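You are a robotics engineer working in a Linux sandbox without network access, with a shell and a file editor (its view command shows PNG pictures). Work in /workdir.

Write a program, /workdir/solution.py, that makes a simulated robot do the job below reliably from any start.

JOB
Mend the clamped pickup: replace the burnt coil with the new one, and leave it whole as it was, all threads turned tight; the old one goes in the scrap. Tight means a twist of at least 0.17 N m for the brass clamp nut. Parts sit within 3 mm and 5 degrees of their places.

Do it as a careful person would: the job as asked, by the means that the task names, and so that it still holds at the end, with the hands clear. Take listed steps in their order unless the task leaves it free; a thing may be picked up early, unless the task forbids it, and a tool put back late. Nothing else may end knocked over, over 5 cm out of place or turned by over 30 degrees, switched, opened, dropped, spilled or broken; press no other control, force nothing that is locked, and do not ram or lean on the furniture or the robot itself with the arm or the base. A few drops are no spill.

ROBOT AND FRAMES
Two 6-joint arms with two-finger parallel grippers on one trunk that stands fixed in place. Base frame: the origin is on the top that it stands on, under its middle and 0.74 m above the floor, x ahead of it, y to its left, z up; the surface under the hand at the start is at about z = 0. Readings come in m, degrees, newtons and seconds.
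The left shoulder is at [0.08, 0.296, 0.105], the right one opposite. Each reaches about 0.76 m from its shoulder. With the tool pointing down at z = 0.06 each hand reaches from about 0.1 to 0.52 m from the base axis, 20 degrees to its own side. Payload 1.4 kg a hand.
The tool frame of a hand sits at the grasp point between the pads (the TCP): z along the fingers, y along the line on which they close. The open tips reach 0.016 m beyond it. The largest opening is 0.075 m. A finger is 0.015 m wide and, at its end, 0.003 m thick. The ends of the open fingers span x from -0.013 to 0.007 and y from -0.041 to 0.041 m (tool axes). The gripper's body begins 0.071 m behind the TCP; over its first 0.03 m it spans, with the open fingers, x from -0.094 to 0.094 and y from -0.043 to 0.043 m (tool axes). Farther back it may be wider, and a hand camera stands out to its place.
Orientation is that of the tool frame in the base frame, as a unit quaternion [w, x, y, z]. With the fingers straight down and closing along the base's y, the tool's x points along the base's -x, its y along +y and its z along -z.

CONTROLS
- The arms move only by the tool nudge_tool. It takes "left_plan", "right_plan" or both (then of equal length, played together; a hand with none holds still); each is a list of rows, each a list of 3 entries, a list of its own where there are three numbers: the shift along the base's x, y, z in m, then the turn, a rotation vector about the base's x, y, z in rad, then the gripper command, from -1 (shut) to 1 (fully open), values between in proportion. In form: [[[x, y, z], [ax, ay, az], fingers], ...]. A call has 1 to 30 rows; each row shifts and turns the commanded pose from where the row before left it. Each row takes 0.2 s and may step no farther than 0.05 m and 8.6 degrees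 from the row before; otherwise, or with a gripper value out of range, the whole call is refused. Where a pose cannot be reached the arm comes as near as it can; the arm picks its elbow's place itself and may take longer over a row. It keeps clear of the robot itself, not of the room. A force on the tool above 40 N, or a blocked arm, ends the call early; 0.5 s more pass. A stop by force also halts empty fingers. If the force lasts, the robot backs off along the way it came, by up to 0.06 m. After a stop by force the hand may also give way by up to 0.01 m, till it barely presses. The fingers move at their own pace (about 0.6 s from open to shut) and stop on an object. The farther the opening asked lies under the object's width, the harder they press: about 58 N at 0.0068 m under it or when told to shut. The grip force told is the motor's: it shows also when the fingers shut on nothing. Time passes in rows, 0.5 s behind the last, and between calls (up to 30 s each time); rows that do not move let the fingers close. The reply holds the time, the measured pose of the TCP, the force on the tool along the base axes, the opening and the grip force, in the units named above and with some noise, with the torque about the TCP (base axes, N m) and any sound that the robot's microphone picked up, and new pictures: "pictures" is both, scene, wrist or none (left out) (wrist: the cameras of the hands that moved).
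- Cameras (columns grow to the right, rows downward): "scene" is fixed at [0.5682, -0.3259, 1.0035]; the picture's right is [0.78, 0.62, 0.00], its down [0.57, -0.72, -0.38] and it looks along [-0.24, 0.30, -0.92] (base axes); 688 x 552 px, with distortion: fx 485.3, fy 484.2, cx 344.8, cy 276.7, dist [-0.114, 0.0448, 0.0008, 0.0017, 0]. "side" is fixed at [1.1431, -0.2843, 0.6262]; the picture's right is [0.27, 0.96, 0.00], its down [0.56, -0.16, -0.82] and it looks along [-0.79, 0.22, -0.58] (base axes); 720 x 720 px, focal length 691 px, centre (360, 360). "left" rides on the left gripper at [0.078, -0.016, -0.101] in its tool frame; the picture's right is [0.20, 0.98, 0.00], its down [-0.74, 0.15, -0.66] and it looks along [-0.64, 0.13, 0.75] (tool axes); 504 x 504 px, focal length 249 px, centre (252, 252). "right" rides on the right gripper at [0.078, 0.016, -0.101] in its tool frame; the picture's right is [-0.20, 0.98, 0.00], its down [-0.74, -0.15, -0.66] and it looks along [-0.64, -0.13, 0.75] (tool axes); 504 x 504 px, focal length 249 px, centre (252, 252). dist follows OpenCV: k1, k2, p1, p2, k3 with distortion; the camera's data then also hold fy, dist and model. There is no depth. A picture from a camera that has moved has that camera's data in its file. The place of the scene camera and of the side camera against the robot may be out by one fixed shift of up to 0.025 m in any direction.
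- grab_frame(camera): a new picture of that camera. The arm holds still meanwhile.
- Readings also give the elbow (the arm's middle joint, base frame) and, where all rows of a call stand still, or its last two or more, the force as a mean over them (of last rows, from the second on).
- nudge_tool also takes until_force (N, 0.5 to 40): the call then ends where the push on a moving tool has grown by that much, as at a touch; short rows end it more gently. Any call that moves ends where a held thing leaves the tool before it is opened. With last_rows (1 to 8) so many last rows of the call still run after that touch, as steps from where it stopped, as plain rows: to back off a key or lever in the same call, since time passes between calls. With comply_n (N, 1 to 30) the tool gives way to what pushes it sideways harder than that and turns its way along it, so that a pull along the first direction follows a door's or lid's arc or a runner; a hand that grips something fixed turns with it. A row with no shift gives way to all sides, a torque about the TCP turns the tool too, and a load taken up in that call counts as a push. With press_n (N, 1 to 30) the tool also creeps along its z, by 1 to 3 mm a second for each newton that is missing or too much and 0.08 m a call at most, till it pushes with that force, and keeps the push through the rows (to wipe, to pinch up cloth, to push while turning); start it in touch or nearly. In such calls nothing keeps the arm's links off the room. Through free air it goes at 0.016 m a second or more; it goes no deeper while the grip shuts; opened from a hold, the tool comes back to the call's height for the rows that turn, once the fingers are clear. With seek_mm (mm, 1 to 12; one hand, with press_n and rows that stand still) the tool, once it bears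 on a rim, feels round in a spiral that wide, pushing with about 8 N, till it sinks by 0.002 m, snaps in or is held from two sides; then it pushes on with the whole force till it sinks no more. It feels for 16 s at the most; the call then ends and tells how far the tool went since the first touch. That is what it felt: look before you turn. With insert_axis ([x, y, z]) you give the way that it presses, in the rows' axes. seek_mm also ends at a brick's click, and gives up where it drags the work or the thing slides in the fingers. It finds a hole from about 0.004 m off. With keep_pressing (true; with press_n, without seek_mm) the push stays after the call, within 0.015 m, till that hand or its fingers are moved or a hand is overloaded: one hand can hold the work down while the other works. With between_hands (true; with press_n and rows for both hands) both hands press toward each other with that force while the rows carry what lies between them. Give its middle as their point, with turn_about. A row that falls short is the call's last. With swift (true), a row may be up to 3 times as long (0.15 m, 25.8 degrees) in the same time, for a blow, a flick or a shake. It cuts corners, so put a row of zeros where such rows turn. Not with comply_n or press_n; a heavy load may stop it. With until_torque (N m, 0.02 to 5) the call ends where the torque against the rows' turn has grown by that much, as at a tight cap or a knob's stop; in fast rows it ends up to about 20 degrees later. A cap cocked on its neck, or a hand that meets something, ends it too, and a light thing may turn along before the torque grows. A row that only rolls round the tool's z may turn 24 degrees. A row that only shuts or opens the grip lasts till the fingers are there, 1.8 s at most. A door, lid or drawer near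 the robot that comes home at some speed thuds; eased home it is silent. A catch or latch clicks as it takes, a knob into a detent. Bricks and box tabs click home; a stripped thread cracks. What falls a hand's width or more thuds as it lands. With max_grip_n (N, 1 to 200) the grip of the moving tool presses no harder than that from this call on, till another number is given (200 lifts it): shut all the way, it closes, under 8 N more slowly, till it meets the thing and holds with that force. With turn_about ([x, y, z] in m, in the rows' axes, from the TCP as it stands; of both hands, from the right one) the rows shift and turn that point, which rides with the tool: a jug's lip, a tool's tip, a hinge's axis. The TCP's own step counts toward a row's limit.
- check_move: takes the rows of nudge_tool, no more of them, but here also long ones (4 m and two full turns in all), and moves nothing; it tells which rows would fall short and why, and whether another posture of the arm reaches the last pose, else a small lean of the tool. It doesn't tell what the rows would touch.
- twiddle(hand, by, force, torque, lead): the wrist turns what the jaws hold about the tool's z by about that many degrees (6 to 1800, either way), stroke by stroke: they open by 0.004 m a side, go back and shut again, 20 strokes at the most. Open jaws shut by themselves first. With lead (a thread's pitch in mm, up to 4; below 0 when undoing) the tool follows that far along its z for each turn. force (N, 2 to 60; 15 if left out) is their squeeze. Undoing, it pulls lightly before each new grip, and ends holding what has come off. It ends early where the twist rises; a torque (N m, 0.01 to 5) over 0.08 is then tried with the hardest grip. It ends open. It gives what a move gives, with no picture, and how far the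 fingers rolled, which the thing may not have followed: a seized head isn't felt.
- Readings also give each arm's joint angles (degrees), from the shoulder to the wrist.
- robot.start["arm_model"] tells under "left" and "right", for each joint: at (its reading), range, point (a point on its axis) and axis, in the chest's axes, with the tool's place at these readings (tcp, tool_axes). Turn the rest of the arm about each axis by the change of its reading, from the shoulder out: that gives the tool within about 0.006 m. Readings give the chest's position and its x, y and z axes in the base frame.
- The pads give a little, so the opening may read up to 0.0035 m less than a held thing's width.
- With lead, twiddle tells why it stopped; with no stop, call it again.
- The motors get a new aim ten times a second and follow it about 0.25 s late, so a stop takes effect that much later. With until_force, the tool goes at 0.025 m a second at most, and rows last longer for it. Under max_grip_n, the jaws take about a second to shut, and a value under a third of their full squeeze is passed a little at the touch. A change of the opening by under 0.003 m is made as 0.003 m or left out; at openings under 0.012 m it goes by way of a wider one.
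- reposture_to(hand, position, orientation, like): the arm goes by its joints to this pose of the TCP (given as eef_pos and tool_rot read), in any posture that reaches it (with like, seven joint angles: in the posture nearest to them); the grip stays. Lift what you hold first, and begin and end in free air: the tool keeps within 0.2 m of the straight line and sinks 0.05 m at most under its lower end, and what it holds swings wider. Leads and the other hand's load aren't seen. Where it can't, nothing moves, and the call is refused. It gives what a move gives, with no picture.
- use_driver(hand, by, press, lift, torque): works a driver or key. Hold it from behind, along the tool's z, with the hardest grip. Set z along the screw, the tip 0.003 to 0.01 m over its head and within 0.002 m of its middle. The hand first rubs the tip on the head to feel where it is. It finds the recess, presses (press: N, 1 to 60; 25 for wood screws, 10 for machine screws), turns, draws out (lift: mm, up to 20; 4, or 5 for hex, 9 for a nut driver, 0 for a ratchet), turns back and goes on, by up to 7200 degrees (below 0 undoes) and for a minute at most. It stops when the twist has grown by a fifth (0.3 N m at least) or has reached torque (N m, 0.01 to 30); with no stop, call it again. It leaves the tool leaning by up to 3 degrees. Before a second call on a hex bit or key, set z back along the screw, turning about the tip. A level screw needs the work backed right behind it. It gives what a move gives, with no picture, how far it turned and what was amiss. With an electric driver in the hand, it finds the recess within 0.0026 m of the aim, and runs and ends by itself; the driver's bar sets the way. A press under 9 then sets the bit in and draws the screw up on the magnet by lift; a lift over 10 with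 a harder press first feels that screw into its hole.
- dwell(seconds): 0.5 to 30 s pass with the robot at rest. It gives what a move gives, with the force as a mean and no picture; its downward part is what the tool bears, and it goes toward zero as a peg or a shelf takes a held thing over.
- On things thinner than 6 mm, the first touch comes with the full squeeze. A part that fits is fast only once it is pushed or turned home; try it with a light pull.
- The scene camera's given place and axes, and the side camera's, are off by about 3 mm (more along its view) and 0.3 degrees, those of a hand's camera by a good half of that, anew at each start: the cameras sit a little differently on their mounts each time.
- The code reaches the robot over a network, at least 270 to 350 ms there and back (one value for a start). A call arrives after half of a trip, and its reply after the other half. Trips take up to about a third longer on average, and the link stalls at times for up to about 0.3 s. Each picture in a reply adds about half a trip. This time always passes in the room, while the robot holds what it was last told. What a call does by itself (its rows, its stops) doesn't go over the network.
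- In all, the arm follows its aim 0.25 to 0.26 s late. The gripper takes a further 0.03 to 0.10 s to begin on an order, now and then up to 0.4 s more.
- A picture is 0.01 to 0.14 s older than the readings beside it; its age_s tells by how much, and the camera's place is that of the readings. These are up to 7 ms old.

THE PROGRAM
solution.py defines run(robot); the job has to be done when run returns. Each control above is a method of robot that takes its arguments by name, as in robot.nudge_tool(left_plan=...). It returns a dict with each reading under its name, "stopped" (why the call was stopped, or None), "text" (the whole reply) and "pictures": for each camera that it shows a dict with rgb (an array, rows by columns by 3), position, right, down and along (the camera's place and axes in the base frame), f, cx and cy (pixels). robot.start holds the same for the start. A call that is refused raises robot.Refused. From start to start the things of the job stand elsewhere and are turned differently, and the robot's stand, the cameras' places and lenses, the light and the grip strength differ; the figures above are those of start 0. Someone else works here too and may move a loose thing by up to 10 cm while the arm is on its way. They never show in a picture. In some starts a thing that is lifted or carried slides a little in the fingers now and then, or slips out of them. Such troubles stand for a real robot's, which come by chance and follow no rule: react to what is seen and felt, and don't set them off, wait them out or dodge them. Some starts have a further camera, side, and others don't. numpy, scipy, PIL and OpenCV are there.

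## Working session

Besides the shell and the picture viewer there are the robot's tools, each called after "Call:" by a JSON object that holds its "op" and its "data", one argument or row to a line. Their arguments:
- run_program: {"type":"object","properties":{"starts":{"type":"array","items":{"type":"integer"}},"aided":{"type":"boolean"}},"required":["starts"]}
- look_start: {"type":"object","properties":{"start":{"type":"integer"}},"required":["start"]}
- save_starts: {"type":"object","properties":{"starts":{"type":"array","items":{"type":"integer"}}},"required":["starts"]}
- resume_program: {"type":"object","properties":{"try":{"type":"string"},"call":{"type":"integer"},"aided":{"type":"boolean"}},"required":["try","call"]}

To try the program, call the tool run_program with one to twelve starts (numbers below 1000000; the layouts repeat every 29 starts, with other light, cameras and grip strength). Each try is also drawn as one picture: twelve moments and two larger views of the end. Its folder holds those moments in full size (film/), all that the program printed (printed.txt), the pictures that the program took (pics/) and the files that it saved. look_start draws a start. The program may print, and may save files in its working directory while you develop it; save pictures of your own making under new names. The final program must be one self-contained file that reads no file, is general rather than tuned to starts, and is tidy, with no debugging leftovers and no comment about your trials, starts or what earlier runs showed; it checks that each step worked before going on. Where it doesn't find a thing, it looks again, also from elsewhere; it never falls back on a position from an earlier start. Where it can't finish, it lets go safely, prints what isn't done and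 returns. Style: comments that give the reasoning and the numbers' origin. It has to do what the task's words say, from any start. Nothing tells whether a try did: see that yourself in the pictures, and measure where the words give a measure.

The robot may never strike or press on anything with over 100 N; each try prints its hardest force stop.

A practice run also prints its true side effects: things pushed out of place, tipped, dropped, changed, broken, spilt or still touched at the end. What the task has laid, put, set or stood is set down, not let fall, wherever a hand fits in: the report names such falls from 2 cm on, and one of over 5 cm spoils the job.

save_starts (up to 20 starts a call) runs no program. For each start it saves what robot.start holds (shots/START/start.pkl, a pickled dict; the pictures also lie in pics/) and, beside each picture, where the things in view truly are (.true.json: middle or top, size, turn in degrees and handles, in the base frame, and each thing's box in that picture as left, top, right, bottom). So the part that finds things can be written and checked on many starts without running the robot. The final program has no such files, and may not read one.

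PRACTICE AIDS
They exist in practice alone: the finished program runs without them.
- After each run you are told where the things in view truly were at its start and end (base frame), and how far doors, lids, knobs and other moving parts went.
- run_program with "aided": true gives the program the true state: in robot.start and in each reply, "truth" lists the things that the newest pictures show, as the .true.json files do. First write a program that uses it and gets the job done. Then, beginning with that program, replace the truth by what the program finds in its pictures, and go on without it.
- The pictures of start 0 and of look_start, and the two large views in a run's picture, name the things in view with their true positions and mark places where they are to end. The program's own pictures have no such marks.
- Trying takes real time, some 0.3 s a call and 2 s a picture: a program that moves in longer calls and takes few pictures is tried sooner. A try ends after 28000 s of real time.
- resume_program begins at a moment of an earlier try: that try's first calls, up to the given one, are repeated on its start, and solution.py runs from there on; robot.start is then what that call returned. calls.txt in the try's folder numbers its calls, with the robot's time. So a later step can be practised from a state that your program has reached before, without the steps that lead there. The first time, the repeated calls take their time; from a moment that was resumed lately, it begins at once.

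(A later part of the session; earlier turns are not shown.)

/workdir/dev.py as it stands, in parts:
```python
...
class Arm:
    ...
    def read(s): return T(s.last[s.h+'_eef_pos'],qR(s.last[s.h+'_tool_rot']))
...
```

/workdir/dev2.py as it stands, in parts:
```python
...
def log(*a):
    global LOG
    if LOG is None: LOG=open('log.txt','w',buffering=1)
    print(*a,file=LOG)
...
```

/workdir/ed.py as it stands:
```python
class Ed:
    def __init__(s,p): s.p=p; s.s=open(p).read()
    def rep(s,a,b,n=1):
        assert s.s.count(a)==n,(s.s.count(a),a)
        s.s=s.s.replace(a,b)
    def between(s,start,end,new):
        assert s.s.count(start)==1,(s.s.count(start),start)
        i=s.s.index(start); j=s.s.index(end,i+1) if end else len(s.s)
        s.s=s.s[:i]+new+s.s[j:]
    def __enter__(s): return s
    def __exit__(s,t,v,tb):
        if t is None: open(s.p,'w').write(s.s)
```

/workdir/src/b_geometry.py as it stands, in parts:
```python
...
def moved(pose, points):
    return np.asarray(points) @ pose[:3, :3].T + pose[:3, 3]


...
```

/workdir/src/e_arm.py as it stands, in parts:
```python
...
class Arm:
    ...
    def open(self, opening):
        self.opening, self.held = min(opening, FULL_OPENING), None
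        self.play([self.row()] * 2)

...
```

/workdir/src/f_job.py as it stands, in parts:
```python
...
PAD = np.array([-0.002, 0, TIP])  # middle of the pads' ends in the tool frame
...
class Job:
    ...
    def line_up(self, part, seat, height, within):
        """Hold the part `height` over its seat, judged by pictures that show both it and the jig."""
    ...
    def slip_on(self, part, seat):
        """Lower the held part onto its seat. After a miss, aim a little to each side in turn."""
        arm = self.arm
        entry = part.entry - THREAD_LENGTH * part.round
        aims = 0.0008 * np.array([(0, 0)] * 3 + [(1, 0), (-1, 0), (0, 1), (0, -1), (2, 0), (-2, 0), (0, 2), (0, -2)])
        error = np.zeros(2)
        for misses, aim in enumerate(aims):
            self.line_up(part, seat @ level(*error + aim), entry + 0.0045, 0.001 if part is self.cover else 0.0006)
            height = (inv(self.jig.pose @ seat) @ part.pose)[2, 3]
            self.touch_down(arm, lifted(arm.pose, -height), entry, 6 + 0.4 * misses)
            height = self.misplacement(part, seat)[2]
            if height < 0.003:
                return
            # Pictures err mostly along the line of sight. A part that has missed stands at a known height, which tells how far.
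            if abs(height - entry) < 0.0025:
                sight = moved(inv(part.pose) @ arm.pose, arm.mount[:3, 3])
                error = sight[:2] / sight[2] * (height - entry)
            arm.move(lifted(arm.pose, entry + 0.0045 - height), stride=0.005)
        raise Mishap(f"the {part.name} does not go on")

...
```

```bash
cd /workdir && cp sol_062.py solution.py; for s in 255 256 253; do echo == $s; grep PLAY runs/063_start$s/log.txt | awk '{k=$3 $4; n[k]++; if (n[k]<=4 || n[k]%9==0) print}' | cut -c6-150 | grep -v "step[012] "; done
```

```text
== 255
[431] step3 take  pl(-0.0,-0.0,0) cv(-0.0,-0.0,0) ba(-0.0,-0.0,0) SEEN(0.2,0.2,0.4) 0.83
[435] step3 take  pl(-0.0,-0.0,0) cv(-0.0,-0.0,0) ba(-0.0,-0.0,0) SEEN(0.6,-0.0,0.2) 0.83
[451] step4 take  pl(-0.0,-0.0,0) cv(-0.0,-0.0,0) SEEN(0.1,0.0,0.2) 0.95
[454] step4 take  pl(-0.0,-0.0,0) cv(-0.0,-0.0,0) SEEN(0.3,0.0,0.1) 0.95
[469] step5 take  pl(-0.0,-0.0,0)
[472] step5 take  pl(-0.0,-0.0,0)
[515] step6 sits  pl(1.0,-0.0,0) co(1.0,-0.0,0)
[530] step7 bring_over  pl(1.0,-0.0,0) co(1.0,-0.0,0) cv(3.1,2.9,0)
[535] step7 line_up  pl(1.0,-0.0,0) co(1.0,-0.0,0) cv(1.0,-2.0,0)
[538] step7 line_up  pl(1.0,-0.0,0) co(1.0,-0.0,0) cv(1.0,-1.0,-1)
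[540] step7 slip_on  pl(1.0,-0.0,0) co(1.0,-0.0,0) cv(1.0,-0.0,-1)
[543] step7 sits  pl(1.0,-0.0,0) co(1.0,-0.0,0) cv(1.0,-0.0,-1) SEEN(1.1,1.0,-0.3) 0.86
[558] step8 bring_over  pl(1.0,-0.0,0) co(1.0,-0.0,0) cv(1.0,-0.0,-1) ba(3.1,2.9,0) SEEN(1.0,0.3,0.2) 0.57
[563] step8 line_up  pl(1.0,-0.0,0) co(1.0,-0.0,0) cv(1.0,-0.0,-1) ba(-1.0,-1.0,0) SEEN(1.2,1.2,0.1) 0.36
[567] step8 line_up  pl(1.0,-0.0,0) co(1.0,-0.0,0) cv(1.0,-0.0,-1) ba(1.0,-0.0,0) SEEN(1.0,1.4,-0.1) 0.29
[569] step8 slip_on  pl(1.0,-0.0,0) co(1.0,-0.0,0) cv(1.0,-0.0,-1) ba(1.0,-0.0,0) SEEN(1.2,1.0,-0.4) 0.57
[572] step8 sits  pl(1.0,-0.0,0) co(1.0,-0.0,0) cv(1.0,-0.0,-1) ba(1.0,-0.0,0) SEEN(1.4,1.0,-0.2) 0.88
[590] step9 bring_over  pl(1.0,-0.0,0) co(1.0,-0.0,0) cv(1.0,-0.0,-1) ba(1.0,-0.0,0) SEEN(1.0,1.0,-0.6) 0.93
[595] step9 line_up  pl(1.0,-0.0,0) co(1.0,-0.0,0) cv(1.0,-0.0,-1) ba(1.0,-0.0,0) SEEN(1.1,1.0,-0.6) 0.90
[598] step9 slip_on  pl(1.0,-0.0,0) co(1.0,-0.0,0) cv(1.0,-0.0,-1) ba(1.0,-0.0,0) SEEN(1.1,1.0,-0.7) 0.86
[601] step9 sits  pl(1.0,-0.0,0) co(1.0,-0.0,0) cv(1.0,-0.0,-1) ba(1.0,-0.0,0) SEEN(1.0,1.0,-0.6) 0.93
[604] step9 search  pl(1.0,-0.0,0) co(1.0,-0.0,0) cv(1.0,-0.0,-1) ba(1.0,-0.0,0) SEEN(1.1,0.9,-0.4) 0.89
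[622] step9 bring_over  pl(1.0,-0.0,0) co(1.0,-0.0,0) cv(1.0,-0.0,-1) ba(1.0,-0.0,0) SEEN(1.0,1.0,-0.6) 0.95
[627] step9 line_up  pl(1.0,-0.0,0) co(1.0,-0.0,0) cv(1.0,-0.0,-1) ba(1.0,-0.0,0) SEEN(1.2,1.1,-0.6) 0.83
[632] step9 line_up  pl(1.0,-0.0,0) co(1.0,-0.0,0) cv(1.0,-0.0,-1) ba(1.0,-0.0,0) SEEN(0.9,1.0,-0.7) 0.91
[637] step9 line_up  pl(1.0,-0.0,0) co(1.0,-0.0,0) cv(1.0,-0.0,-1) ba(1.0,-0.0,0) SEEN(1.1,1.0,-0.7) 0.92
[639] step9 slip_on  pl(1.0,-0.0,0) co(1.0,-0.0,0) cv(1.0,-0.0,-1) ba(1.0,-0.0,0) SEEN(1.0,1.1,-0.6) 0.88
[647] step9 slip_on  pl(1.0,-0.0,0) co(1.0,-0.0,0) cv(1.0,-0.0,-1) ba(1.0,-0.0,0) SEEN(1.1,1.1,-0.5) 0.81
[650] step9 sits  pl(1.0,-0.0,0) co(1.0,-0.0,0) cv(1.0,-0.0,-1) ba(1.0,-0.0,0) SEEN(1.2,1.0,-0.5) 0.85
[652] step9 straddle  pl(1.0,-0.0,0) co(1.0,-0.0,0) cv(1.0,-0.0,-1) ba(1.0,-0.0,0) SEEN(1.0,1.5,-1.3) 0.72
[655] step9 run_down  pl(1.0,-0.0,0) co(1.0,-0.0,0) cv(1.0,-0.0,-1) ba(1.0,-0.0,0) SEEN(-0.2,1.5,-1.1) 0.77
[662] step9 run_down  pl(1.0,1.0,0) co(1.0,1.0,0) cv(1.0,1.0,-1) ba(1.0,1.0,0) SEEN(2.4,1.4,-0.8) 0.80
[669] step9 run_down  pl(1.0,-0.0,0) co(1.0,-0.0,0) cv(1.0,-0.0,-1) ba(1.0,-0.0,0) SEEN(-0.3,1.2,-1.1) 0.83
[675] step9 run_down  pl(1.0,-0.0,0) co(1.0,-0.0,0) cv(1.0,-0.0,-1) ba(1.0,-0.0,0) SEEN(2.3,1.3,-1.1) 0.89
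[709] step9 run_down  pl(1.0,-0.0,0) co(1.0,-0.0,0) cv(1.0,1.0,-1) ba(1.0,-0.0,0) SEEN(2.3,1.5,-1.0) 0.93
[753] step10 bring_over  pl(1.0,-0.0,0) co(1.0,-0.0,0) cv(1.0,1.0,-1) ba(1.0,-0.0,0) SEEN(1.2,1.0,-0.7) 0.87
[757] step10 line_up  pl(1.0,-0.0,0) co(1.0,-0.0,0) cv(1.0,1.0,-1) ba(1.0,-0.0,0) SEEN(1.0,0.9,-0.7) 0.95
[759] step10 slip_on  pl(1.0,1.0,0) co(1.0,1.0,0) cv(1.0,2.0,-1) ba(1.0,1.0,0) SEEN(1.0,0.9,-0.7) 0.99
[762] step10 sits  pl(1.0,1.0,0) co(1.0,1.0,0) cv(1.0,2.0,-1) ba(1.0,1.0,0) SEEN(1.1,0.9,-0.8) 0.87
[764] step10 straddle  pl(1.0,1.0,0) co(1.0,1.0,0) cv(1.0,2.0,-1) ba(1.0,1.0,0) SEEN(-0.7,1.0,-0.9) 0.76
[766] step10 run_down  pl(1.0,1.0,0) co(1.0,1.0,0) cv(1.0,2.0,-1) ba(1.0,1.0,0) SEEN(-0.5,0.7,-0.6) 0.69
[772] step10 run_down  pl(1.0,1.0,0) co(1.0,1.0,0) cv(1.0,2.0,-1) ba(1.0,1.0,0) SEEN(-0.7,0.8,-0.7) 0.76
[779] step10 run_down  pl(1.0,-0.0,0) co(1.0,-0.0,0) cv(1.0,1.0,-1) ba(1.0,1.0,0) SEEN(-0.7,0.8,-0.7) 0.66
[785] step10 run_down  pl(1.0,-0.0,0) co(1.0,-0.0,0) cv(1.0,1.0,-1) ba(1.0,1.0,0) SEEN(-0.6,0.7,-0.6) 0.75
[819] step10 run_down  pl(1.0,-0.0,0) co(1.0,-0.0,0) cv(1.0,1.0,-1) ba(1.0,1.0,0) SEEN(-0.9,0.5,-0.5) 0.58
[880] step10 run_down  pl(1.0,-0.0,0) co(2.0,1.0,0) cv(1.0,1.0,-1) ba(1.0,1.0,0) SEEN(-0.6,0.7,-0.7) 0.66
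[949] step11 straddle  pl(-0.0,0.0,0) co(1.0,1.0,0) cv(0.0,1.0,0) ba(0.0,1.0,0) SEEN(0.8,1.3,-0.5) 0.58
[957] step11 straddle  pl(-0.0,0.0,0) co(1.0,1.0,0) cv(0.0,1.0,0) ba(0.0,1.0,0) SEEN(-0.7,0.5,-0.7) 0.75
[967] step11 straddle  pl(-0.0,0.0,0) co(1.0,1.0,0) cv(0.0,1.0,0) ba(0.0,1.0,0) SEEN(0.0,1.5,-1.3) 0.61
[975] step11 straddle  pl(-0.0,0.0,0) co(1.0,1.0,0) cv(0.0,1.0,0) ba(0.0,1.0,0) SEEN(-0.6,0.8,-0.9) 0.78
[1015] step11 straddle  pl(0.0,0.0,0) co(1.0,1.0,0) cv(0.0,0.0,-1) ba(-0.0,-1.0,0) SEEN(0.0,4.5,-0.3) 0.66
== 256
[215] step3 take  pl(0.0,0.0,0) cv(0.0,0.0,0) ba(0.0,0.0,0) SEEN(-0.2,0.1,0.2) 0.82
[219] step3 take  pl(0.0,0.0,0) cv(0.0,0.0,0) ba(0.0,0.0,0) SEEN(0.1,-0.0,0.1) 0.74
[234] step4 take  pl(0.0,0.0,0) cv(0.0,0.0,0) SEEN(0.1,-0.0,0.1) 0.97
[237] step4 take  pl(0.0,0.0,0) cv(0.0,0.0,0) SEEN(0.1,-0.1,0.1) 0.93
[252] step5 take  pl(0.0,0.0,0)
[255] step5 take  pl(0.0,0.0,0)
[354] step6 sits  pl(1.0,0.1,0) co(1.0,0.1,0)
[368] step7 bring_over  pl(1.0,0.1,0) co(1.0,0.1,0) cv(2.0,0.2,-1)
[373] step7 line_up  pl(1.0,0.1,0) co(1.0,0.1,0) cv(0.1,-1.0,0)
[375] step7 slip_on  pl(1.0,0.1,0) co(1.0,0.1,0) cv(0.1,-1.0,0)
[378] step7 sits  pl(1.0,0.1,0) co(1.0,0.1,0) cv(0.1,-1.0,0) SEEN(-0.2,-1.1,-0.3) 0.89
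[392] step8 bring_over  pl(1.0,0.1,0) co(1.0,0.1,0) cv(0.1,-1.0,0) ba(1.0,0.1,-1) SEEN(-0.2,-1.1,-0.4) 0.35
[397] step8 line_up  pl(1.0,0.1,0) co(1.0,0.1,0) cv(0.1,-1.0,0) ba(0.0,0.0,0) SEEN(-0.3,-0.9,-0.3) 0.58
[402] step8 line_up  pl(1.0,0.1,0) co(1.0,0.1,0) cv(0.1,-1.0,0) ba(0.0,0.0,0) SEEN(1.5,-0.7,0.4) 0.53
[406] step8 line_up  pl(1.0,0.1,0) co(1.0,0.1,0) cv(0.1,-1.0,0) ba(2.0,0.2,0) SEEN(1.4,-0.3,-0.2) 0.43
[409] step8 line_up  pl(1.0,0.1,0) co(1.0,0.1,0) cv(0.1,-1.0,0) ba(1.1,-0.9,0) SEEN(-0.3,-0.9,-0.6) 0.50
[421] step8 slip_on  pl(1.0,0.1,0) co(1.0,0.1,0) cv(0.1,-1.0,0) ba(1.1,-0.9,0) SEEN(-0.3,-0.9,-0.4) 0.54
[424] step8 sits  pl(1.1,-0.9,0) co(1.1,-0.9,0) cv(0.2,-2.0,0) ba(1.0,0.1,0) SEEN(0.0,-2.3,0.1) 0.79
[439] step9 bring_over  pl(1.1,-0.9,0) co(1.1,-0.9,0) cv(0.2,-2.0,0) ba(1.0,0.1,0) SEEN(-0.8,-2.2,0.1) 0.91
[444] step9 line_up  pl(1.1,-0.9,0) co(1.1,-0.9,0) cv(0.2,-2.0,0) ba(1.0,0.1,0) SEEN(-0.9,-2.3,0.1) 0.95
[446] step9 line_up  pl(1.1,-0.9,0) co(1.1,-0.9,0) cv(0.2,-2.0,0) ba(1.0,0.1,0) SEEN(-0.8,-2.3,0.1) 0.96
[451] step9 line_up  pl(1.1,-0.9,0) co(1.1,-0.9,0) cv(0.2,-2.0,0) ba(1.0,0.1,0) SEEN(-0.8,-2.2,0.2) 0.96
[456] step9 line_up  pl(1.1,-0.9,0) co(1.1,-0.9,0) cv(0.2,-2.0,0) ba(1.0,0.1,0) SEEN(-0.9,-2.3,0.2) 0.92
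[467] step9 slip_on  pl(1.1,-0.9,0) co(1.1,-0.9,0) cv(0.2,-2.0,0) ba(1.0,0.1,0) SEEN(-0.9,-2.2,0.1) 0.96
[475] step9 slip_on  pl(1.1,-0.9,0) co(1.1,-0.9,0) cv(0.2,-2.0,0) ba(1.0,0.1,0) SEEN(-0.9,-2.3,0.2) 0.97
[478] step9 sits  pl(1.1,-0.9,0) co(1.1,-0.9,0) cv(0.2,-2.0,0) ba(1.0,0.1,0) SEEN(-0.8,-2.2,0.1) 0.94
[480] step9 straddle  pl(1.1,-0.9,0) co(1.1,-0.9,0) cv(0.2,-2.0,0) ba(1.0,0.1,0) SEEN(-0.5,-2.3,-0.5) 0.77
[482] step9 run_down  pl(1.1,-0.9,0) co(1.1,-0.9,0) cv(0.2,-2.0,0) ba(1.0,0.1,0) SEEN(-1.0,-2.1,-0.5) 0.76
[491] step9 run_down  pl(1.1,-0.9,0) co(1.1,-0.9,0) cv(0.2,-2.0,0) ba(1.0,0.1,0) SEEN(0.2,-2.0,-0.4) 0.73
[498] step9 run_down  pl(1.1,-0.9,0) co(1.1,-0.9,0) cv(0.2,-2.0,0) ba(1.0,0.1,0) SEEN(-1.0,-1.9,-0.3) 0.74
[505] step9 run_down  pl(1.1,-0.9,0) co(1.1,-0.9,0) cv(0.2,-2.0,0) ba(1.0,0.1,0) SEEN(-0.9,-2.1,-0.5) 0.76
[539] step9 run_down  pl(1.1,-0.9,0) co(1.1,-0.9,0) cv(0.2,-2.0,0) ba(1.0,0.1,0) SEEN(-0.9,-2.2,-0.7) 0.73
[561] step10 bring_over  pl(1.1,-0.9,0) co(1.1,-0.9,0) cv(0.2,-2.0,0) ba(1.0,0.1,0) SEEN(-0.1,-2.1,-0.1) 0.97
[566] step10 line_up  pl(1.1,-0.9,0) co(1.1,-0.9,0) cv(0.2,-2.0,0) ba(1.0,0.1,0) SEEN(0.0,-2.4,0.1) 0.75
[571] step10 line_up  pl(1.1,-0.9,0) co(1.1,-0.9,0) cv(0.2,-2.0,0) ba(1.0,0.1,0) SEEN(0.0,-2.2,-0.0) 0.90
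[576] step10 line_up  pl(1.1,-0.9,0) co(1.1,-0.9,0) cv(0.2,-2.0,0) ba(1.0,0.1,0) SEEN(-0.0,-2.1,-0.0) 0.92
[578] step10 slip_on  pl(1.1,-0.9,0) co(1.1,-0.9,0) cv(0.2,-2.0,0) ba(1.0,0.1,0) SEEN(-0.1,-2.1,0.1) 0.96
[581] step10 sits  pl(1.1,-0.9,0) co(1.1,-0.9,0) cv(0.2,-2.0,0) ba(1.0,0.1,0) SEEN(-0.1,-2.2,0.1) 0.87
[583] step10 straddle  pl(1.1,-0.9,0) co(1.1,-0.9,0) cv(0.2,-2.0,0) ba(1.0,0.1,0) SEEN(0.8,1.3,0.2) 0.62
[586] step10 run_down  pl(1.1,-0.9,0) co(1.1,-0.9,0) cv(0.2,-2.0,0) ba(1.0,0.1,0) SEEN(0.9,1.7,0.6) 0.63
[592] step10 run_down  pl(1.1,-0.9,0) co(1.1,-0.9,0) cv(0.2,-2.0,0) ba(1.0,0.1,0) SEEN(-0.4,-1.9,1.1) 0.73
[600] step10 run_down  pl(1.1,-0.9,0) co(1.1,-0.9,0) cv(0.2,-2.0,0) ba(1.0,0.1,0) SEEN(-0.4,1.4,0.3) 0.79
[606] step10 run_down  pl(1.1,-0.9,0) co(1.1,-0.9,0) cv(0.2,-2.0,0) ba(1.0,0.1,0) SEEN(-0.6,-2.7,-0.6) 0.83
[637] step10 run_down  pl(1.1,-0.9,0) co(1.1,-0.9,0) cv(0.2,-2.0,0) ba(1.0,0.1,0) SEEN(1.0,1.6,0.7) 0.66
[645] step11 straddle  pl(1.1,-0.9,0) co(1.1,-0.9,0) cv(0.2,-2.0,0) ba(1.0,0.1,1) SEEN(-0.6,-2.0,-0.3) 0.78
[653] step11 straddle  pl(1.1,-0.9,0) co(1.1,-0.9,0) cv(0.2,-2.0,0) ba(1.0,0.1,1) SEEN(0.9,1.2,0.2) 0.62
[663] step11 straddle  pl(0.1,-1.0,0) co(0.1,-1.0,0) cv(-0.7,-2.1,0) ba(0.0,-0.0,1) SEEN(-0.9,-2.1,-0.4) 0.76
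[674] step11 straddle  pl(0.1,-1.0,0) co(0.1,-1.0,0) cv(-0.7,-2.1,0) ba(0.0,-0.0,1) SEEN(-0.0,-2.7,-0.7) 0.71
[759] step11 straddle  pl(1.1,-0.9,0) co(1.1,-0.9,0) cv(0.2,-2.0,0) ba(2.0,0.2,0) SEEN(-0.5,-1.6,-0.1) 0.70
== 253
[208] step3 take  pl(0.0,0.0,0) cv(0.0,0.0,0) ba(0.0,0.0,0) SEEN(-0.2,0.4,0.2) 0.99
[212] step3 take  pl(0.0,0.0,0) cv(0.0,0.0,0) ba(0.0,0.0,0) SEEN(-0.1,0.4,0.2) 0.99
[227] step4 take  pl(0.0,0.0,0) cv(0.0,0.0,0) SEEN(0.1,0.1,0.1) 0.98
[230] step4 take  pl(0.0,0.0,0) cv(0.0,0.0,0) SEEN(0.0,0.0,0.0) 0.94
[245] step5 take  pl(0.0,0.0,0)
[248] step5 take  pl(0.0,0.0,0)
[259] step5 search  pl(-1.0,-0.1,0)
[344] step6 sits  pl(0.0,0.0,0) co(0.1,-1.0,0)
[358] step7 bring_over  pl(0.0,0.0,0) co(0.1,-1.0,0) cv(-1.0,-0.1,-1)
[363] step7 line_up  pl(0.0,0.0,0) co(0.1,-1.0,0) cv(1.0,0.1,0)
[365] step7 slip_on  pl(0.0,0.0,0) co(0.1,-1.0,0) cv(1.1,-0.9,0)
[371] step7 line_up  pl(0.0,0.0,0) co(0.1,-1.0,0) cv(-1.8,-1.3,-1)
[375] step7 slip_on  pl(0.1,-1.0,0) co(0.1,-1.0,0) cv(-2.0,-0.3,-1)
[381] step7 line_up  pl(0.1,-1.0,0) co(0.1,-1.0,0) cv(0.0,0.0,0)
[383] step7 slip_on  pl(0.1,-1.0,0) co(0.1,-1.0,0) cv(0.0,0.0,0)
[386] step7 sits  pl(-0.1,1.0,0) co(0.9,1.1,0) cv(-0.3,2.0,-1) SEEN(0.3,1.9,-0.3) 0.98
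[400] step8 bring_over  pl(-0.1,1.0,0) co(0.9,1.1,0) cv(-0.3,2.0,-1) ba(-0.1,1.0,1) SEEN(0.3,1.9,0.4) 0.39
[405] step8 line_up  pl(-0.1,1.0,0) co(0.9,1.1,0) cv(-0.3,2.0,-1) ba(-0.9,-1.1,0) SEEN(0.1,2.1,-0.4) 0.41
[410] step8 line_up  pl(-0.1,1.0,0) co(0.9,1.1,0) cv(-0.3,2.0,-1) ba(0.0,0.0,0) SEEN(0.1,2.2,-0.3) 0.41
[413] step8 line_up  pl(-0.1,1.0,0) co(0.9,1.1,0) cv(-0.3,2.0,-1) ba(0.0,0.0,0) SEEN(0.1,2.3,-0.4) 0.39
[415] step8 slip_on  pl(-0.1,1.0,0) co(0.9,1.1,0) cv(-0.3,2.0,-1) ba(0.0,0.0,0) SEEN(0.2,2.0,-0.6) 0.61
[418] step8 sits  pl(-0.1,1.0,0) co(0.9,1.1,0) cv(-0.3,2.0,-1) ba(0.0,0.0,0) SEEN(-0.0,2.1,-0.4) 0.93
[433] step9 bring_over  pl(-0.1,1.0,0) co(0.9,1.1,0) cv(-0.3,2.0,-1) ba(0.0,0.0,0) SEEN(1.3,2.2,-0.4) 0.93
[438] step9 line_up  pl(-0.1,1.0,0) co(0.9,1.1,0) cv(-0.3,2.0,-1) ba(0.0,0.0,0) SEEN(-0.1,2.1,-0.4) 0.89
[443] step9 line_up  pl(-0.1,1.0,0) co(0.9,1.1,0) cv(-0.3,2.0,-1) ba(0.0,0.0,0) SEEN(1.4,2.2,-0.4) 0.87
[448] step9 line_up  pl(-0.1,1.0,0) co(0.9,1.1,0) cv(-0.3,2.0,-1) ba(0.0,0.0,0) SEEN(0.9,2.2,-0.4) 0.83
[450] step9 slip_on  pl(-0.1,1.0,0) co(0.9,1.1,0) cv(-0.3,2.0,-1) ba(0.0,0.0,0) SEEN(1.0,2.2,-0.3) 0.84
[456] step9 line_up  pl(-0.1,1.0,0) co(0.9,1.1,0) cv(-0.3,2.0,-1) ba(0.0,0.0,0) SEEN(0.9,2.2,-0.4) 0.82
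[458] step9 slip_on  pl(-0.1,1.0,0) co(0.9,1.1,0) cv(-0.3,2.0,-1) ba(0.0,0.0,0) SEEN(0.6,2.3,-0.3) 0.83
[461] step9 sits  pl(-0.1,1.0,0) co(0.9,1.1,0) cv(-0.3,2.0,-1) ba(0.0,0.0,0) SEEN(0.7,2.4,-0.3) 0.86
[463] step9 straddle  pl(-0.1,1.0,0) co(0.9,1.1,0) cv(-0.3,2.0,-1) ba(0.0,0.0,0) SEEN(1.4,2.0,-0.2) 0.99
[465] step9 run_down  pl(-0.1,1.0,0) co(0.9,1.1,0) cv(-0.3,2.0,-1) ba(0.0,0.0,0) SEEN(1.1,1.8,-0.2) 0.93
[471] step9 run_down  pl(-0.1,1.0,0) co(0.9,1.1,0) cv(-0.3,2.0,-1) ba(0.0,0.0,0) SEEN(1.5,2.3,-0.5) 0.83
[477] step9 run_down  pl(-0.1,1.0,0) co(0.9,1.1,0) cv(-0.3,2.0,-1) ba(0.0,0.0,0) SEEN(1.4,2.1,-0.5) 0.91
[483] step9 run_down  pl(-0.1,1.0,0) co(0.9,1.1,0) cv(-0.3,2.0,-1) ba(0.0,0.0,0) SEEN(1.4,2.1,-0.5) 0.95
[515] step9 run_down  pl(-0.1,1.0,0) co(0.9,1.1,0) cv(-0.3,2.0,-1) ba(0.0,0.0,0) SEEN(1.4,2.0,-0.5) 0.94
[536] step10 bring_over  pl(-0.1,1.0,0) co(0.9,1.1,0) cv(-0.3,2.0,-1) ba(0.0,0.0,0) SEEN(0.8,1.9,-0.4) 0.97
[541] step10 line_up  pl(-0.1,1.0,0) co(0.9,1.1,0) cv(-0.3,2.0,-1) ba(0.0,0.0,0) SEEN(0.7,2.0,-0.5) 0.96
[543] step10 slip_on  pl(-0.1,1.0,0) co(0.9,1.1,0) cv(-0.3,2.0,-1) ba(0.0,0.0,0) SEEN(0.3,1.9,-0.4) 0.92
[546] step10 sits  pl(-0.1,1.0,0) co(0.9,1.1,0) cv(-0.3,2.0,-1) ba(0.0,0.0,0) SEEN(0.7,1.9,-0.4) 0.95
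[548] step10 straddle  pl(-0.1,1.0,0) co(0.9,1.1,0) cv(-0.3,2.0,-1) ba(0.0,0.0,0) SEEN(-0.2,1.3,-0.3) 0.77
[551] step10 run_down  pl(-0.1,1.0,0) co(0.9,1.1,0) cv(-0.3,2.0,-1) ba(0.0,0.0,0) SEEN(-0.4,1.4,-0.3) 0.83
[557] step10 run_down  pl(-0.1,1.0,0) co(0.9,1.1,0) cv(-0.3,2.0,-1) ba(0.0,0.0,0) SEEN(-0.5,1.3,-0.2) 0.77
[563] step10 run_down  pl(-0.1,1.0,0) co(0.9,1.1,0) cv(-0.3,2.0,-1) ba(0.0,0.0,0) SEEN(-0.5,1.3,-0.2) 0.76
[569] step10 run_down  pl(-0.1,1.0,0) co(0.9,1.1,0) cv(-0.3,2.0,-1) ba(0.0,0.0,0) SEEN(-0.4,1.4,-0.2) 0.84
[600] step10 run_down  pl(-0.1,1.0,0) co(0.9,1.1,0) cv(0.7,2.1,0) ba(0.0,0.0,0) SEEN(-0.4,1.4,-0.2) 0.82
[608] step11 straddle  pl(-0.1,1.0,0) co(0.9,1.1,0) cv(0.7,2.1,0) ba(0.0,0.0,0) SEEN(0.6,2.2,-0.6) 0.95
[616] step11 straddle  pl(-0.1,1.0,0) co(0.9,1.1,0) cv(0.7,2.1,0) ba(0.0,0.0,0) SEEN(-0.1,1.5,-0.3) 0.82
[627] step11 straddle  pl(-0.1,1.0,0) co(0.9,1.1,0) cv(0.7,2.1,0) ba(0.0,0.0,0) SEEN(0.7,2.2,-0.5) 0.91
[635] step11 straddle  pl(-0.1,1.0,0) co(0.9,1.1,0) cv(0.7,2.1,0) ba(0.0,0.0,0) SEEN(-0.3,1.4,-0.1) 0.77
[676] step11 straddle  pl(-0.1,1.0,0) co(0.9,1.1,0) cv(0.7,2.1,0) ba(0.1,-1.0,0) SEEN(0.0,1.7,-0.5) 0.96
```

```bash
cd /workdir && show(){ awk -v a=$2 -v b=$3 'match($0,/\[[0-9]+\]/){n=substr($0,RSTART+1,RLENGTH-2)+0} n>=a&&n<=b' runs/063_start$1/log.txt | sed -E 's/ j7=.*lead=/ lead=/; s/ M=\[[^]]*\]//' | cut -c1-210; }; show 253 381 386; echo; show 256 409 424; echo; show 255 538 543; show 255 567 572
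```

```text
   [381] held cover 0.89 at [211.6 214.9  41.9] yaw 82.1 tilt 0.1
   [381] see jig 0.88 at [211.6 214.7  -0.4] yaw 82.1 tilt 0.1
PLAY [381] step7 line_up  pl(0.1,-1.0,0) co(0.1,-1.0,0) cv(0.0,0.0,0)
      error [ 0.1 -0.  17.3 -0.   0.   0.1]
[382] touch_down<slip_on<put_on t=834.1 l p=[196.5 233.   41.8] F=[-0.9, 0.5, 3.6] w=0.0372 lead=[0. 0. 0.] stopped in row 8 (left hand): the force on the tool changed by as much as was asked; the commanded pos
   [383] held cover 0.86 at [211.9 215.3  26. ] yaw 82.2 tilt 0.2
   [383] see jig 0.88 at [211.8 215.2   0. ] yaw 82.2 tilt 0.0
PLAY [383] step7 slip_on  pl(0.1,-1.0,0) co(0.1,-1.0,0) cv(0.0,0.0,0)
      error [ 0.1 -0.1  1.  -0.1 -0.1  0. ]
[384] open<let_go<put_on t=836.4 l p=[197.2 232.8  42.1] F=[0.4, -0.2, 0.7] w=0.0603 lead=[-0.7  0.2 -0.3]
[385] let_go<put_on<attempt t=837.8 l p=[197.7 234.3  60.9] F=[-0.9, -1.0, -1.7] w=0.0603 lead=[-0.4 -0.   1. ]
   [386] see jig 0.92 at [211.5 215.7  -0.3] yaw 82.1 tilt 0.2
PLAY [386] step7 sits  pl(-0.1,1.0,0) co(0.9,1.1,0) cv(-0.3,2.0,-1) SEEN(0.3,1.9,-0.3) 0.98
   [386] fitted cover 0.82 at [209.8 216.3  24.7] yaw 81.8 tilt 0.5 rel [ 0.3  1.8 25.  -0.5 -0.  -0.3]
      truth potting jig [0.191, 0.218, 0.033] -98.0 0 [0.16, 0.07, 0.066]
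      truth cream pickup cover [0.189, 0.218, 0.034] -99.0 0 [0.088, 0.038, 0.018]
=== state 386 7 fitting the cover

   [409] held clamp bar 0.96 at [162.1 141.1  70.8] yaw 172.7 tilt 0.3
   [409] see jig 0.99 at [162.6 140.9   0.1] yaw 172.5 tilt 0.1
PLAY [409] step8 line_up  pl(1.0,0.1,0) co(1.0,0.1,0) cv(0.1,-1.0,0) ba(1.1,-0.9,0) SEEN(-0.3,-0.9,-0.6) 0.50
      error [ 0.6  0.1 27.6  0.2 -0.1  0.2]
[410] settle<line_up<slip_on t=882.6 l p=[171.8 138.6  89.3] F=[1.4, -1.3, 0.2] w=0.0214 lead=[ 1.1 -0.6  0.2]
[411] settle<line_up<slip_on t=883.9 l p=[172.9 137.9  89.7] F=[-0.1, 1.8, -0.9] w=0.0214 lead=[ 0.7  0.  -0.2]
[412] settle<line_up<slip_on t=885.1 l p=[172.8 138.6  89.7] F=[1.3, -2.3, -0.1] w=0.0214 lead=[ 0.5 -0.1 -0.5]
[413] settle<line_up<slip_on t=886.4 l p=[172.8 138.6  89.7] F=[0.2, -1.5, 0.8] w=0.0214 lead=[ 0.2 -0.2 -0.8]
   [414] held clamp bar 0.96 at [162.9 141.2  70.9] yaw 172.6 tilt 0.1
   [414] see jig 0.98 at [162.4 140.9   0.2] yaw 172.5 tilt 0.1
PLAY [414] step8 line_up  pl(1.0,0.1,0) co(1.0,0.1,0) cv(0.1,-1.0,0) ba(0.1,-1.0,0) SEEN(-0.1,-1.0,-0.2) 0.59
      error [-0.5 -0.2 27.7 -0.  -0.   0.2]
[415] settle<line_up<slip_on t=888.4 l p=[172.7 138.6  89.6] F=[0.9, -1.1, 0.2] w=0.0214 lead=[-0.2 -0.3 -0.9]
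[416] settle<line_up<slip_on t=889.7 l p=[172.9 139.2  89.1] F=[1.2, -2.8, 0.0] w=0.0214 lead=[-0.8 -1.1 -0.5]
[417] settle<line_up<slip_on t=891.0 l p=[171.5 138.5  89. ] F=[0.3, 0.8, -0.1] w=0.0214 lead=[-0.  -1.1 -0. ]
[418] settle<line_up<slip_on t=892.2 l p=[171.5 137.7  89.5] F=[-1.5, 1.6, -1.3] w=0.0214 lead=[ 0.7 -0.3 -0.1]
   [419] held clamp bar 0.93 at [161.7 140.4  70.7] yaw 172.4 tilt 0.2
   [419] see jig 0.98 at [161.5 140.5   0.2] yaw 172.2 tilt 0.1
PLAY [419] step8 line_up  pl(1.0,0.1,0) co(1.0,0.1,0) cv(0.1,-1.0,0) ba(1.0,0.1,0) SEEN(-0.3,-1.0,-0.5) 0.50
      error [-0.2  0.3 27.5 -0.   0.1  0.3]
[420] touch_down<slip_on<put_on t=896.3 l p=[171.8 138.   61.6] F=[0.0, -0.4, 2.8] w=0.0214 lead=[0. 0. 0.] stopped in row 12 (left hand): the force on the tool changed by as much as was asked; the commanded po
   [421] held clamp bar 0.86 at [161.6 141.2  42.8] yaw 172.7 tilt 0.2
   [421] see jig 0.89 at [161.9 140.7   0. ] yaw 172.5 tilt 0.2
PLAY [421] step8 slip_on  pl(1.0,0.1,0) co(1.0,0.1,0) cv(0.1,-1.0,0) ba(1.1,-0.9,0) SEEN(-0.3,-0.9,-0.4) 0.54
      error [ 0.4 -0.3 -0.2  0.   0.1  0.2]
[422] open<let_go<put_on t=898.5 l p=[171.2 134.9  61.9] F=[0.1, -0.5, 1.5] w=0.0434 lead=[ 0.6  3.1 -0.3]
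[423] let_go<put_on<attempt t=900.0 l p=[170.7 135.5  82.3] F=[-0.4, -0.5, -1.4] w=0.0434 lead=[-0.1  0.1 -0.4]
   [424] see jig 0.70 at [161.5 140.5   0.5] yaw 172.2 tilt 0.0
PLAY [424] step8 sits  pl(1.1,-0.9,0) co(1.1,-0.9,0) cv(0.2,-2.0,0) ba(1.0,0.1,0) SEEN(0.0,-2.3,0.1) 0.79
   [424] fitted clamp bar 0.91 at [160.7 140.2  42.8] yaw 172.7 tilt 1.4 rel [ 0.7  0.3 42.4  0.1 -1.3  0.5]
      truth potting jig [0.176, 0.145, 0.033] -7.0 0 [0.16, 0.07, 0.066]
      truth blue clamp bar [0.175, 0.145, 0.048] -7.0 0 [0.148, 0.022, 0.01]
=== state 424 8 fitting the clamp bar

   [538] held cover 0.87 at [166.3 207.8  41.9] yaw 90.3 tilt 0.4
   [538] see jig 0.77 at [166.1 207.2  -0.7] yaw 90.4 tilt 0.2
PLAY [538] step7 line_up  pl(1.0,-0.0,0) co(1.0,-0.0,0) cv(1.0,-1.0,-1)
      error [ 0.5 -0.4 17.5 -0.2  0.  -0.1]
[539] touch_down<slip_on<put_on t=929.8 l p=[176.9 200.9  44.8] F=[1.2, -1.1, 1.2] w=0.0371 lead=[0. 0. 0.] stopped in row 8 (left hand): the force on the tool changed by as much as was asked; the commanded pos
   [540] held cover 0.81 at [165.  208.5  25.3] yaw 90.3 tilt 0.1
   [540] see jig 0.88 at [166.  207.6  -0.2] yaw 90.6 tilt 0.4
PLAY [540] step7 slip_on  pl(1.0,-0.0,0) co(1.0,-0.0,0) cv(1.0,-0.0,-1)
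      error [ 0.8  0.9  0.5 -0.  -0.4 -0.4]
[541] open<let_go<put_on t=932.1 l p=[176.8 200.9  44.7] F=[-0.1, 0.1, 0.1] w=0.0601 lead=[0.1 0.  0.1]
[542] let_go<put_on<attempt t=933.6 l p=[177.4 201.3  63.7] F=[-0.1, -0.6, -1.4] w=0.0601 lead=[-0.9  0.   1. ]
   [543] see jig 0.84 at [166.4 207.9   0.5] yaw 90.8 tilt 0.3
PLAY [543] step7 sits  pl(1.0,-0.0,0) co(1.0,-0.0,0) cv(1.0,-0.0,-1) SEEN(1.1,1.0,-0.3) 0.86
   [543] fitted cover 0.87 at [165.2 208.7  25.2] yaw 90.3 tilt 0.8 rel [ 0.7  1.1 24.7  0.6  0.6 -0.5]
      truth potting jig [0.181, 0.21, 0.033] -89.0 0 [0.16, 0.07, 0.066]
      truth cream pickup cover [0.181, 0.211, 0.034] -90.0 0 [0.088, 0.038, 0.018]
=== state 543 7 fitting the cover
   [567] held clamp bar 0.95 at [166.2 207.9  70.8] yaw 90.5 tilt 0.6
   [567] see jig 0.94 at [166.4 207.3  -0.6] yaw 90.4 tilt 0.2
PLAY [567] step8 line_up  pl(1.0,-0.0,0) co(1.0,-0.0,0) cv(1.0,-0.0,-1) ba(1.0,-0.0,0) SEEN(1.0,1.4,-0.1) 0.29
      error [ 0.5  0.2 28.3 -0.2 -0.7  0. ]
[568] touch_down<slip_on<put_on t=967.5 l p=[176.9 200.6  62.8] F=[0.3, 0.4, 0.1] w=0.0213 lead=[0. 0. 0.] stopped in row 12 (left hand): the force on the tool changed by as much as was asked; the commanded pos
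   [569] held clamp bar 0.89 at [165.2 208.7  43. ] yaw 90.6 tilt 0.6
   [569] see jig 0.93 at [166.1 207.2  -0.5] yaw 90.5 tilt 0.2
PLAY [569] step8 slip_on  pl(1.0,-0.0,0) co(1.0,-0.0,0) cv(1.0,-0.0,-1) ba(1.0,-0.0,0) SEEN(1.2,1.0,-0.4) 0.57
      error [ 1.4  1.   0.6 -0.2 -0.7  0. ]
[570] open<let_go<put_on t=969.8 l p=[176.9 200.6  62.9] F=[-1.3, 0.7, 0.1] w=0.0433 lead=[ 0.   0.  -0.1]
[571] let_go<put_on<attempt t=971.2 l p=[177.  200.2  82.3] F=[0.1, -0.3, -1.7] w=0.0433 lead=[-0.4  0.7  0.6]
   [572] see jig 0.92 at [166.3 207.   -0.4] yaw 90.7 tilt 0.2
PLAY [572] step8 sits  pl(1.0,-0.0,0) co(1.0,-0.0,0) cv(1.0,-0.0,-1) ba(1.0,-0.0,0) SEEN(1.4,1.0,-0.2) 0.88
   [572] fitted clamp bar 0.94 at [165.4 208.2  43. ] yaw 90.5 tilt 0.3 rel [ 1.1  0.9 42.9 -0.1 -0.3 -0. ]
      truth potting jig [0.181, 0.21, 0.033] -89.0 0 [0.16, 0.07, 0.066]
      truth blue clamp bar [0.181, 0.211, 0.048] -89.0 0 [0.148, 0.022, 0.01]
=== state 572 8 fitting the clamp bar
```

```bash
cd /workdir && python3 - <<'E'
from ed import Ed
with Ed('src/f_job.py') as e:
    e.rep('''            if height < 0.003:
                return
''','''            if height < 0.003:
                # Plate, coil and cover each have a millimetre of play, which adds up. Held just clear of its
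                # seat, a part draws them to the middle, and the opening fingers rub on nothing.
                if not part.round:
                    self.line_up(part, seat, height + 0.0015, 0.001)
                return
''')
E
cat >> stub_play.py <<'E'
_let=Job.let_go
def let_go(job,arm,*a):
    log('GAP',arm.held.name,'%.1f'%(moved(inv(arm.grasp),PAD)[2]*1000))
    _let(job,arm,*a)
Job.let_go=let_go
E
cat > playsum.py <<'E'
import sys,glob,re
for f in sorted(glob.glob(f'runs/{sys.argv[1]}_*/log.txt')):
    L=open(f).read().split('\n');print('==',f[5:-8],[l.split()[-1] for l in L if l.startswith('GAP')][5:8],'mishaps',sum('MISHAP' in l for l in L))
    P=[l for l in L if l.startswith('PLAY')]
    for key in('step6 sits','step7 sits','step8 sits','step10 sits','step11 '):
        m=[l for l in P if key in l]
        if m: print('  ',m[-1].split('] ')[1])
E
cp stub_play.py solution.py
```

```text
(no output)
```

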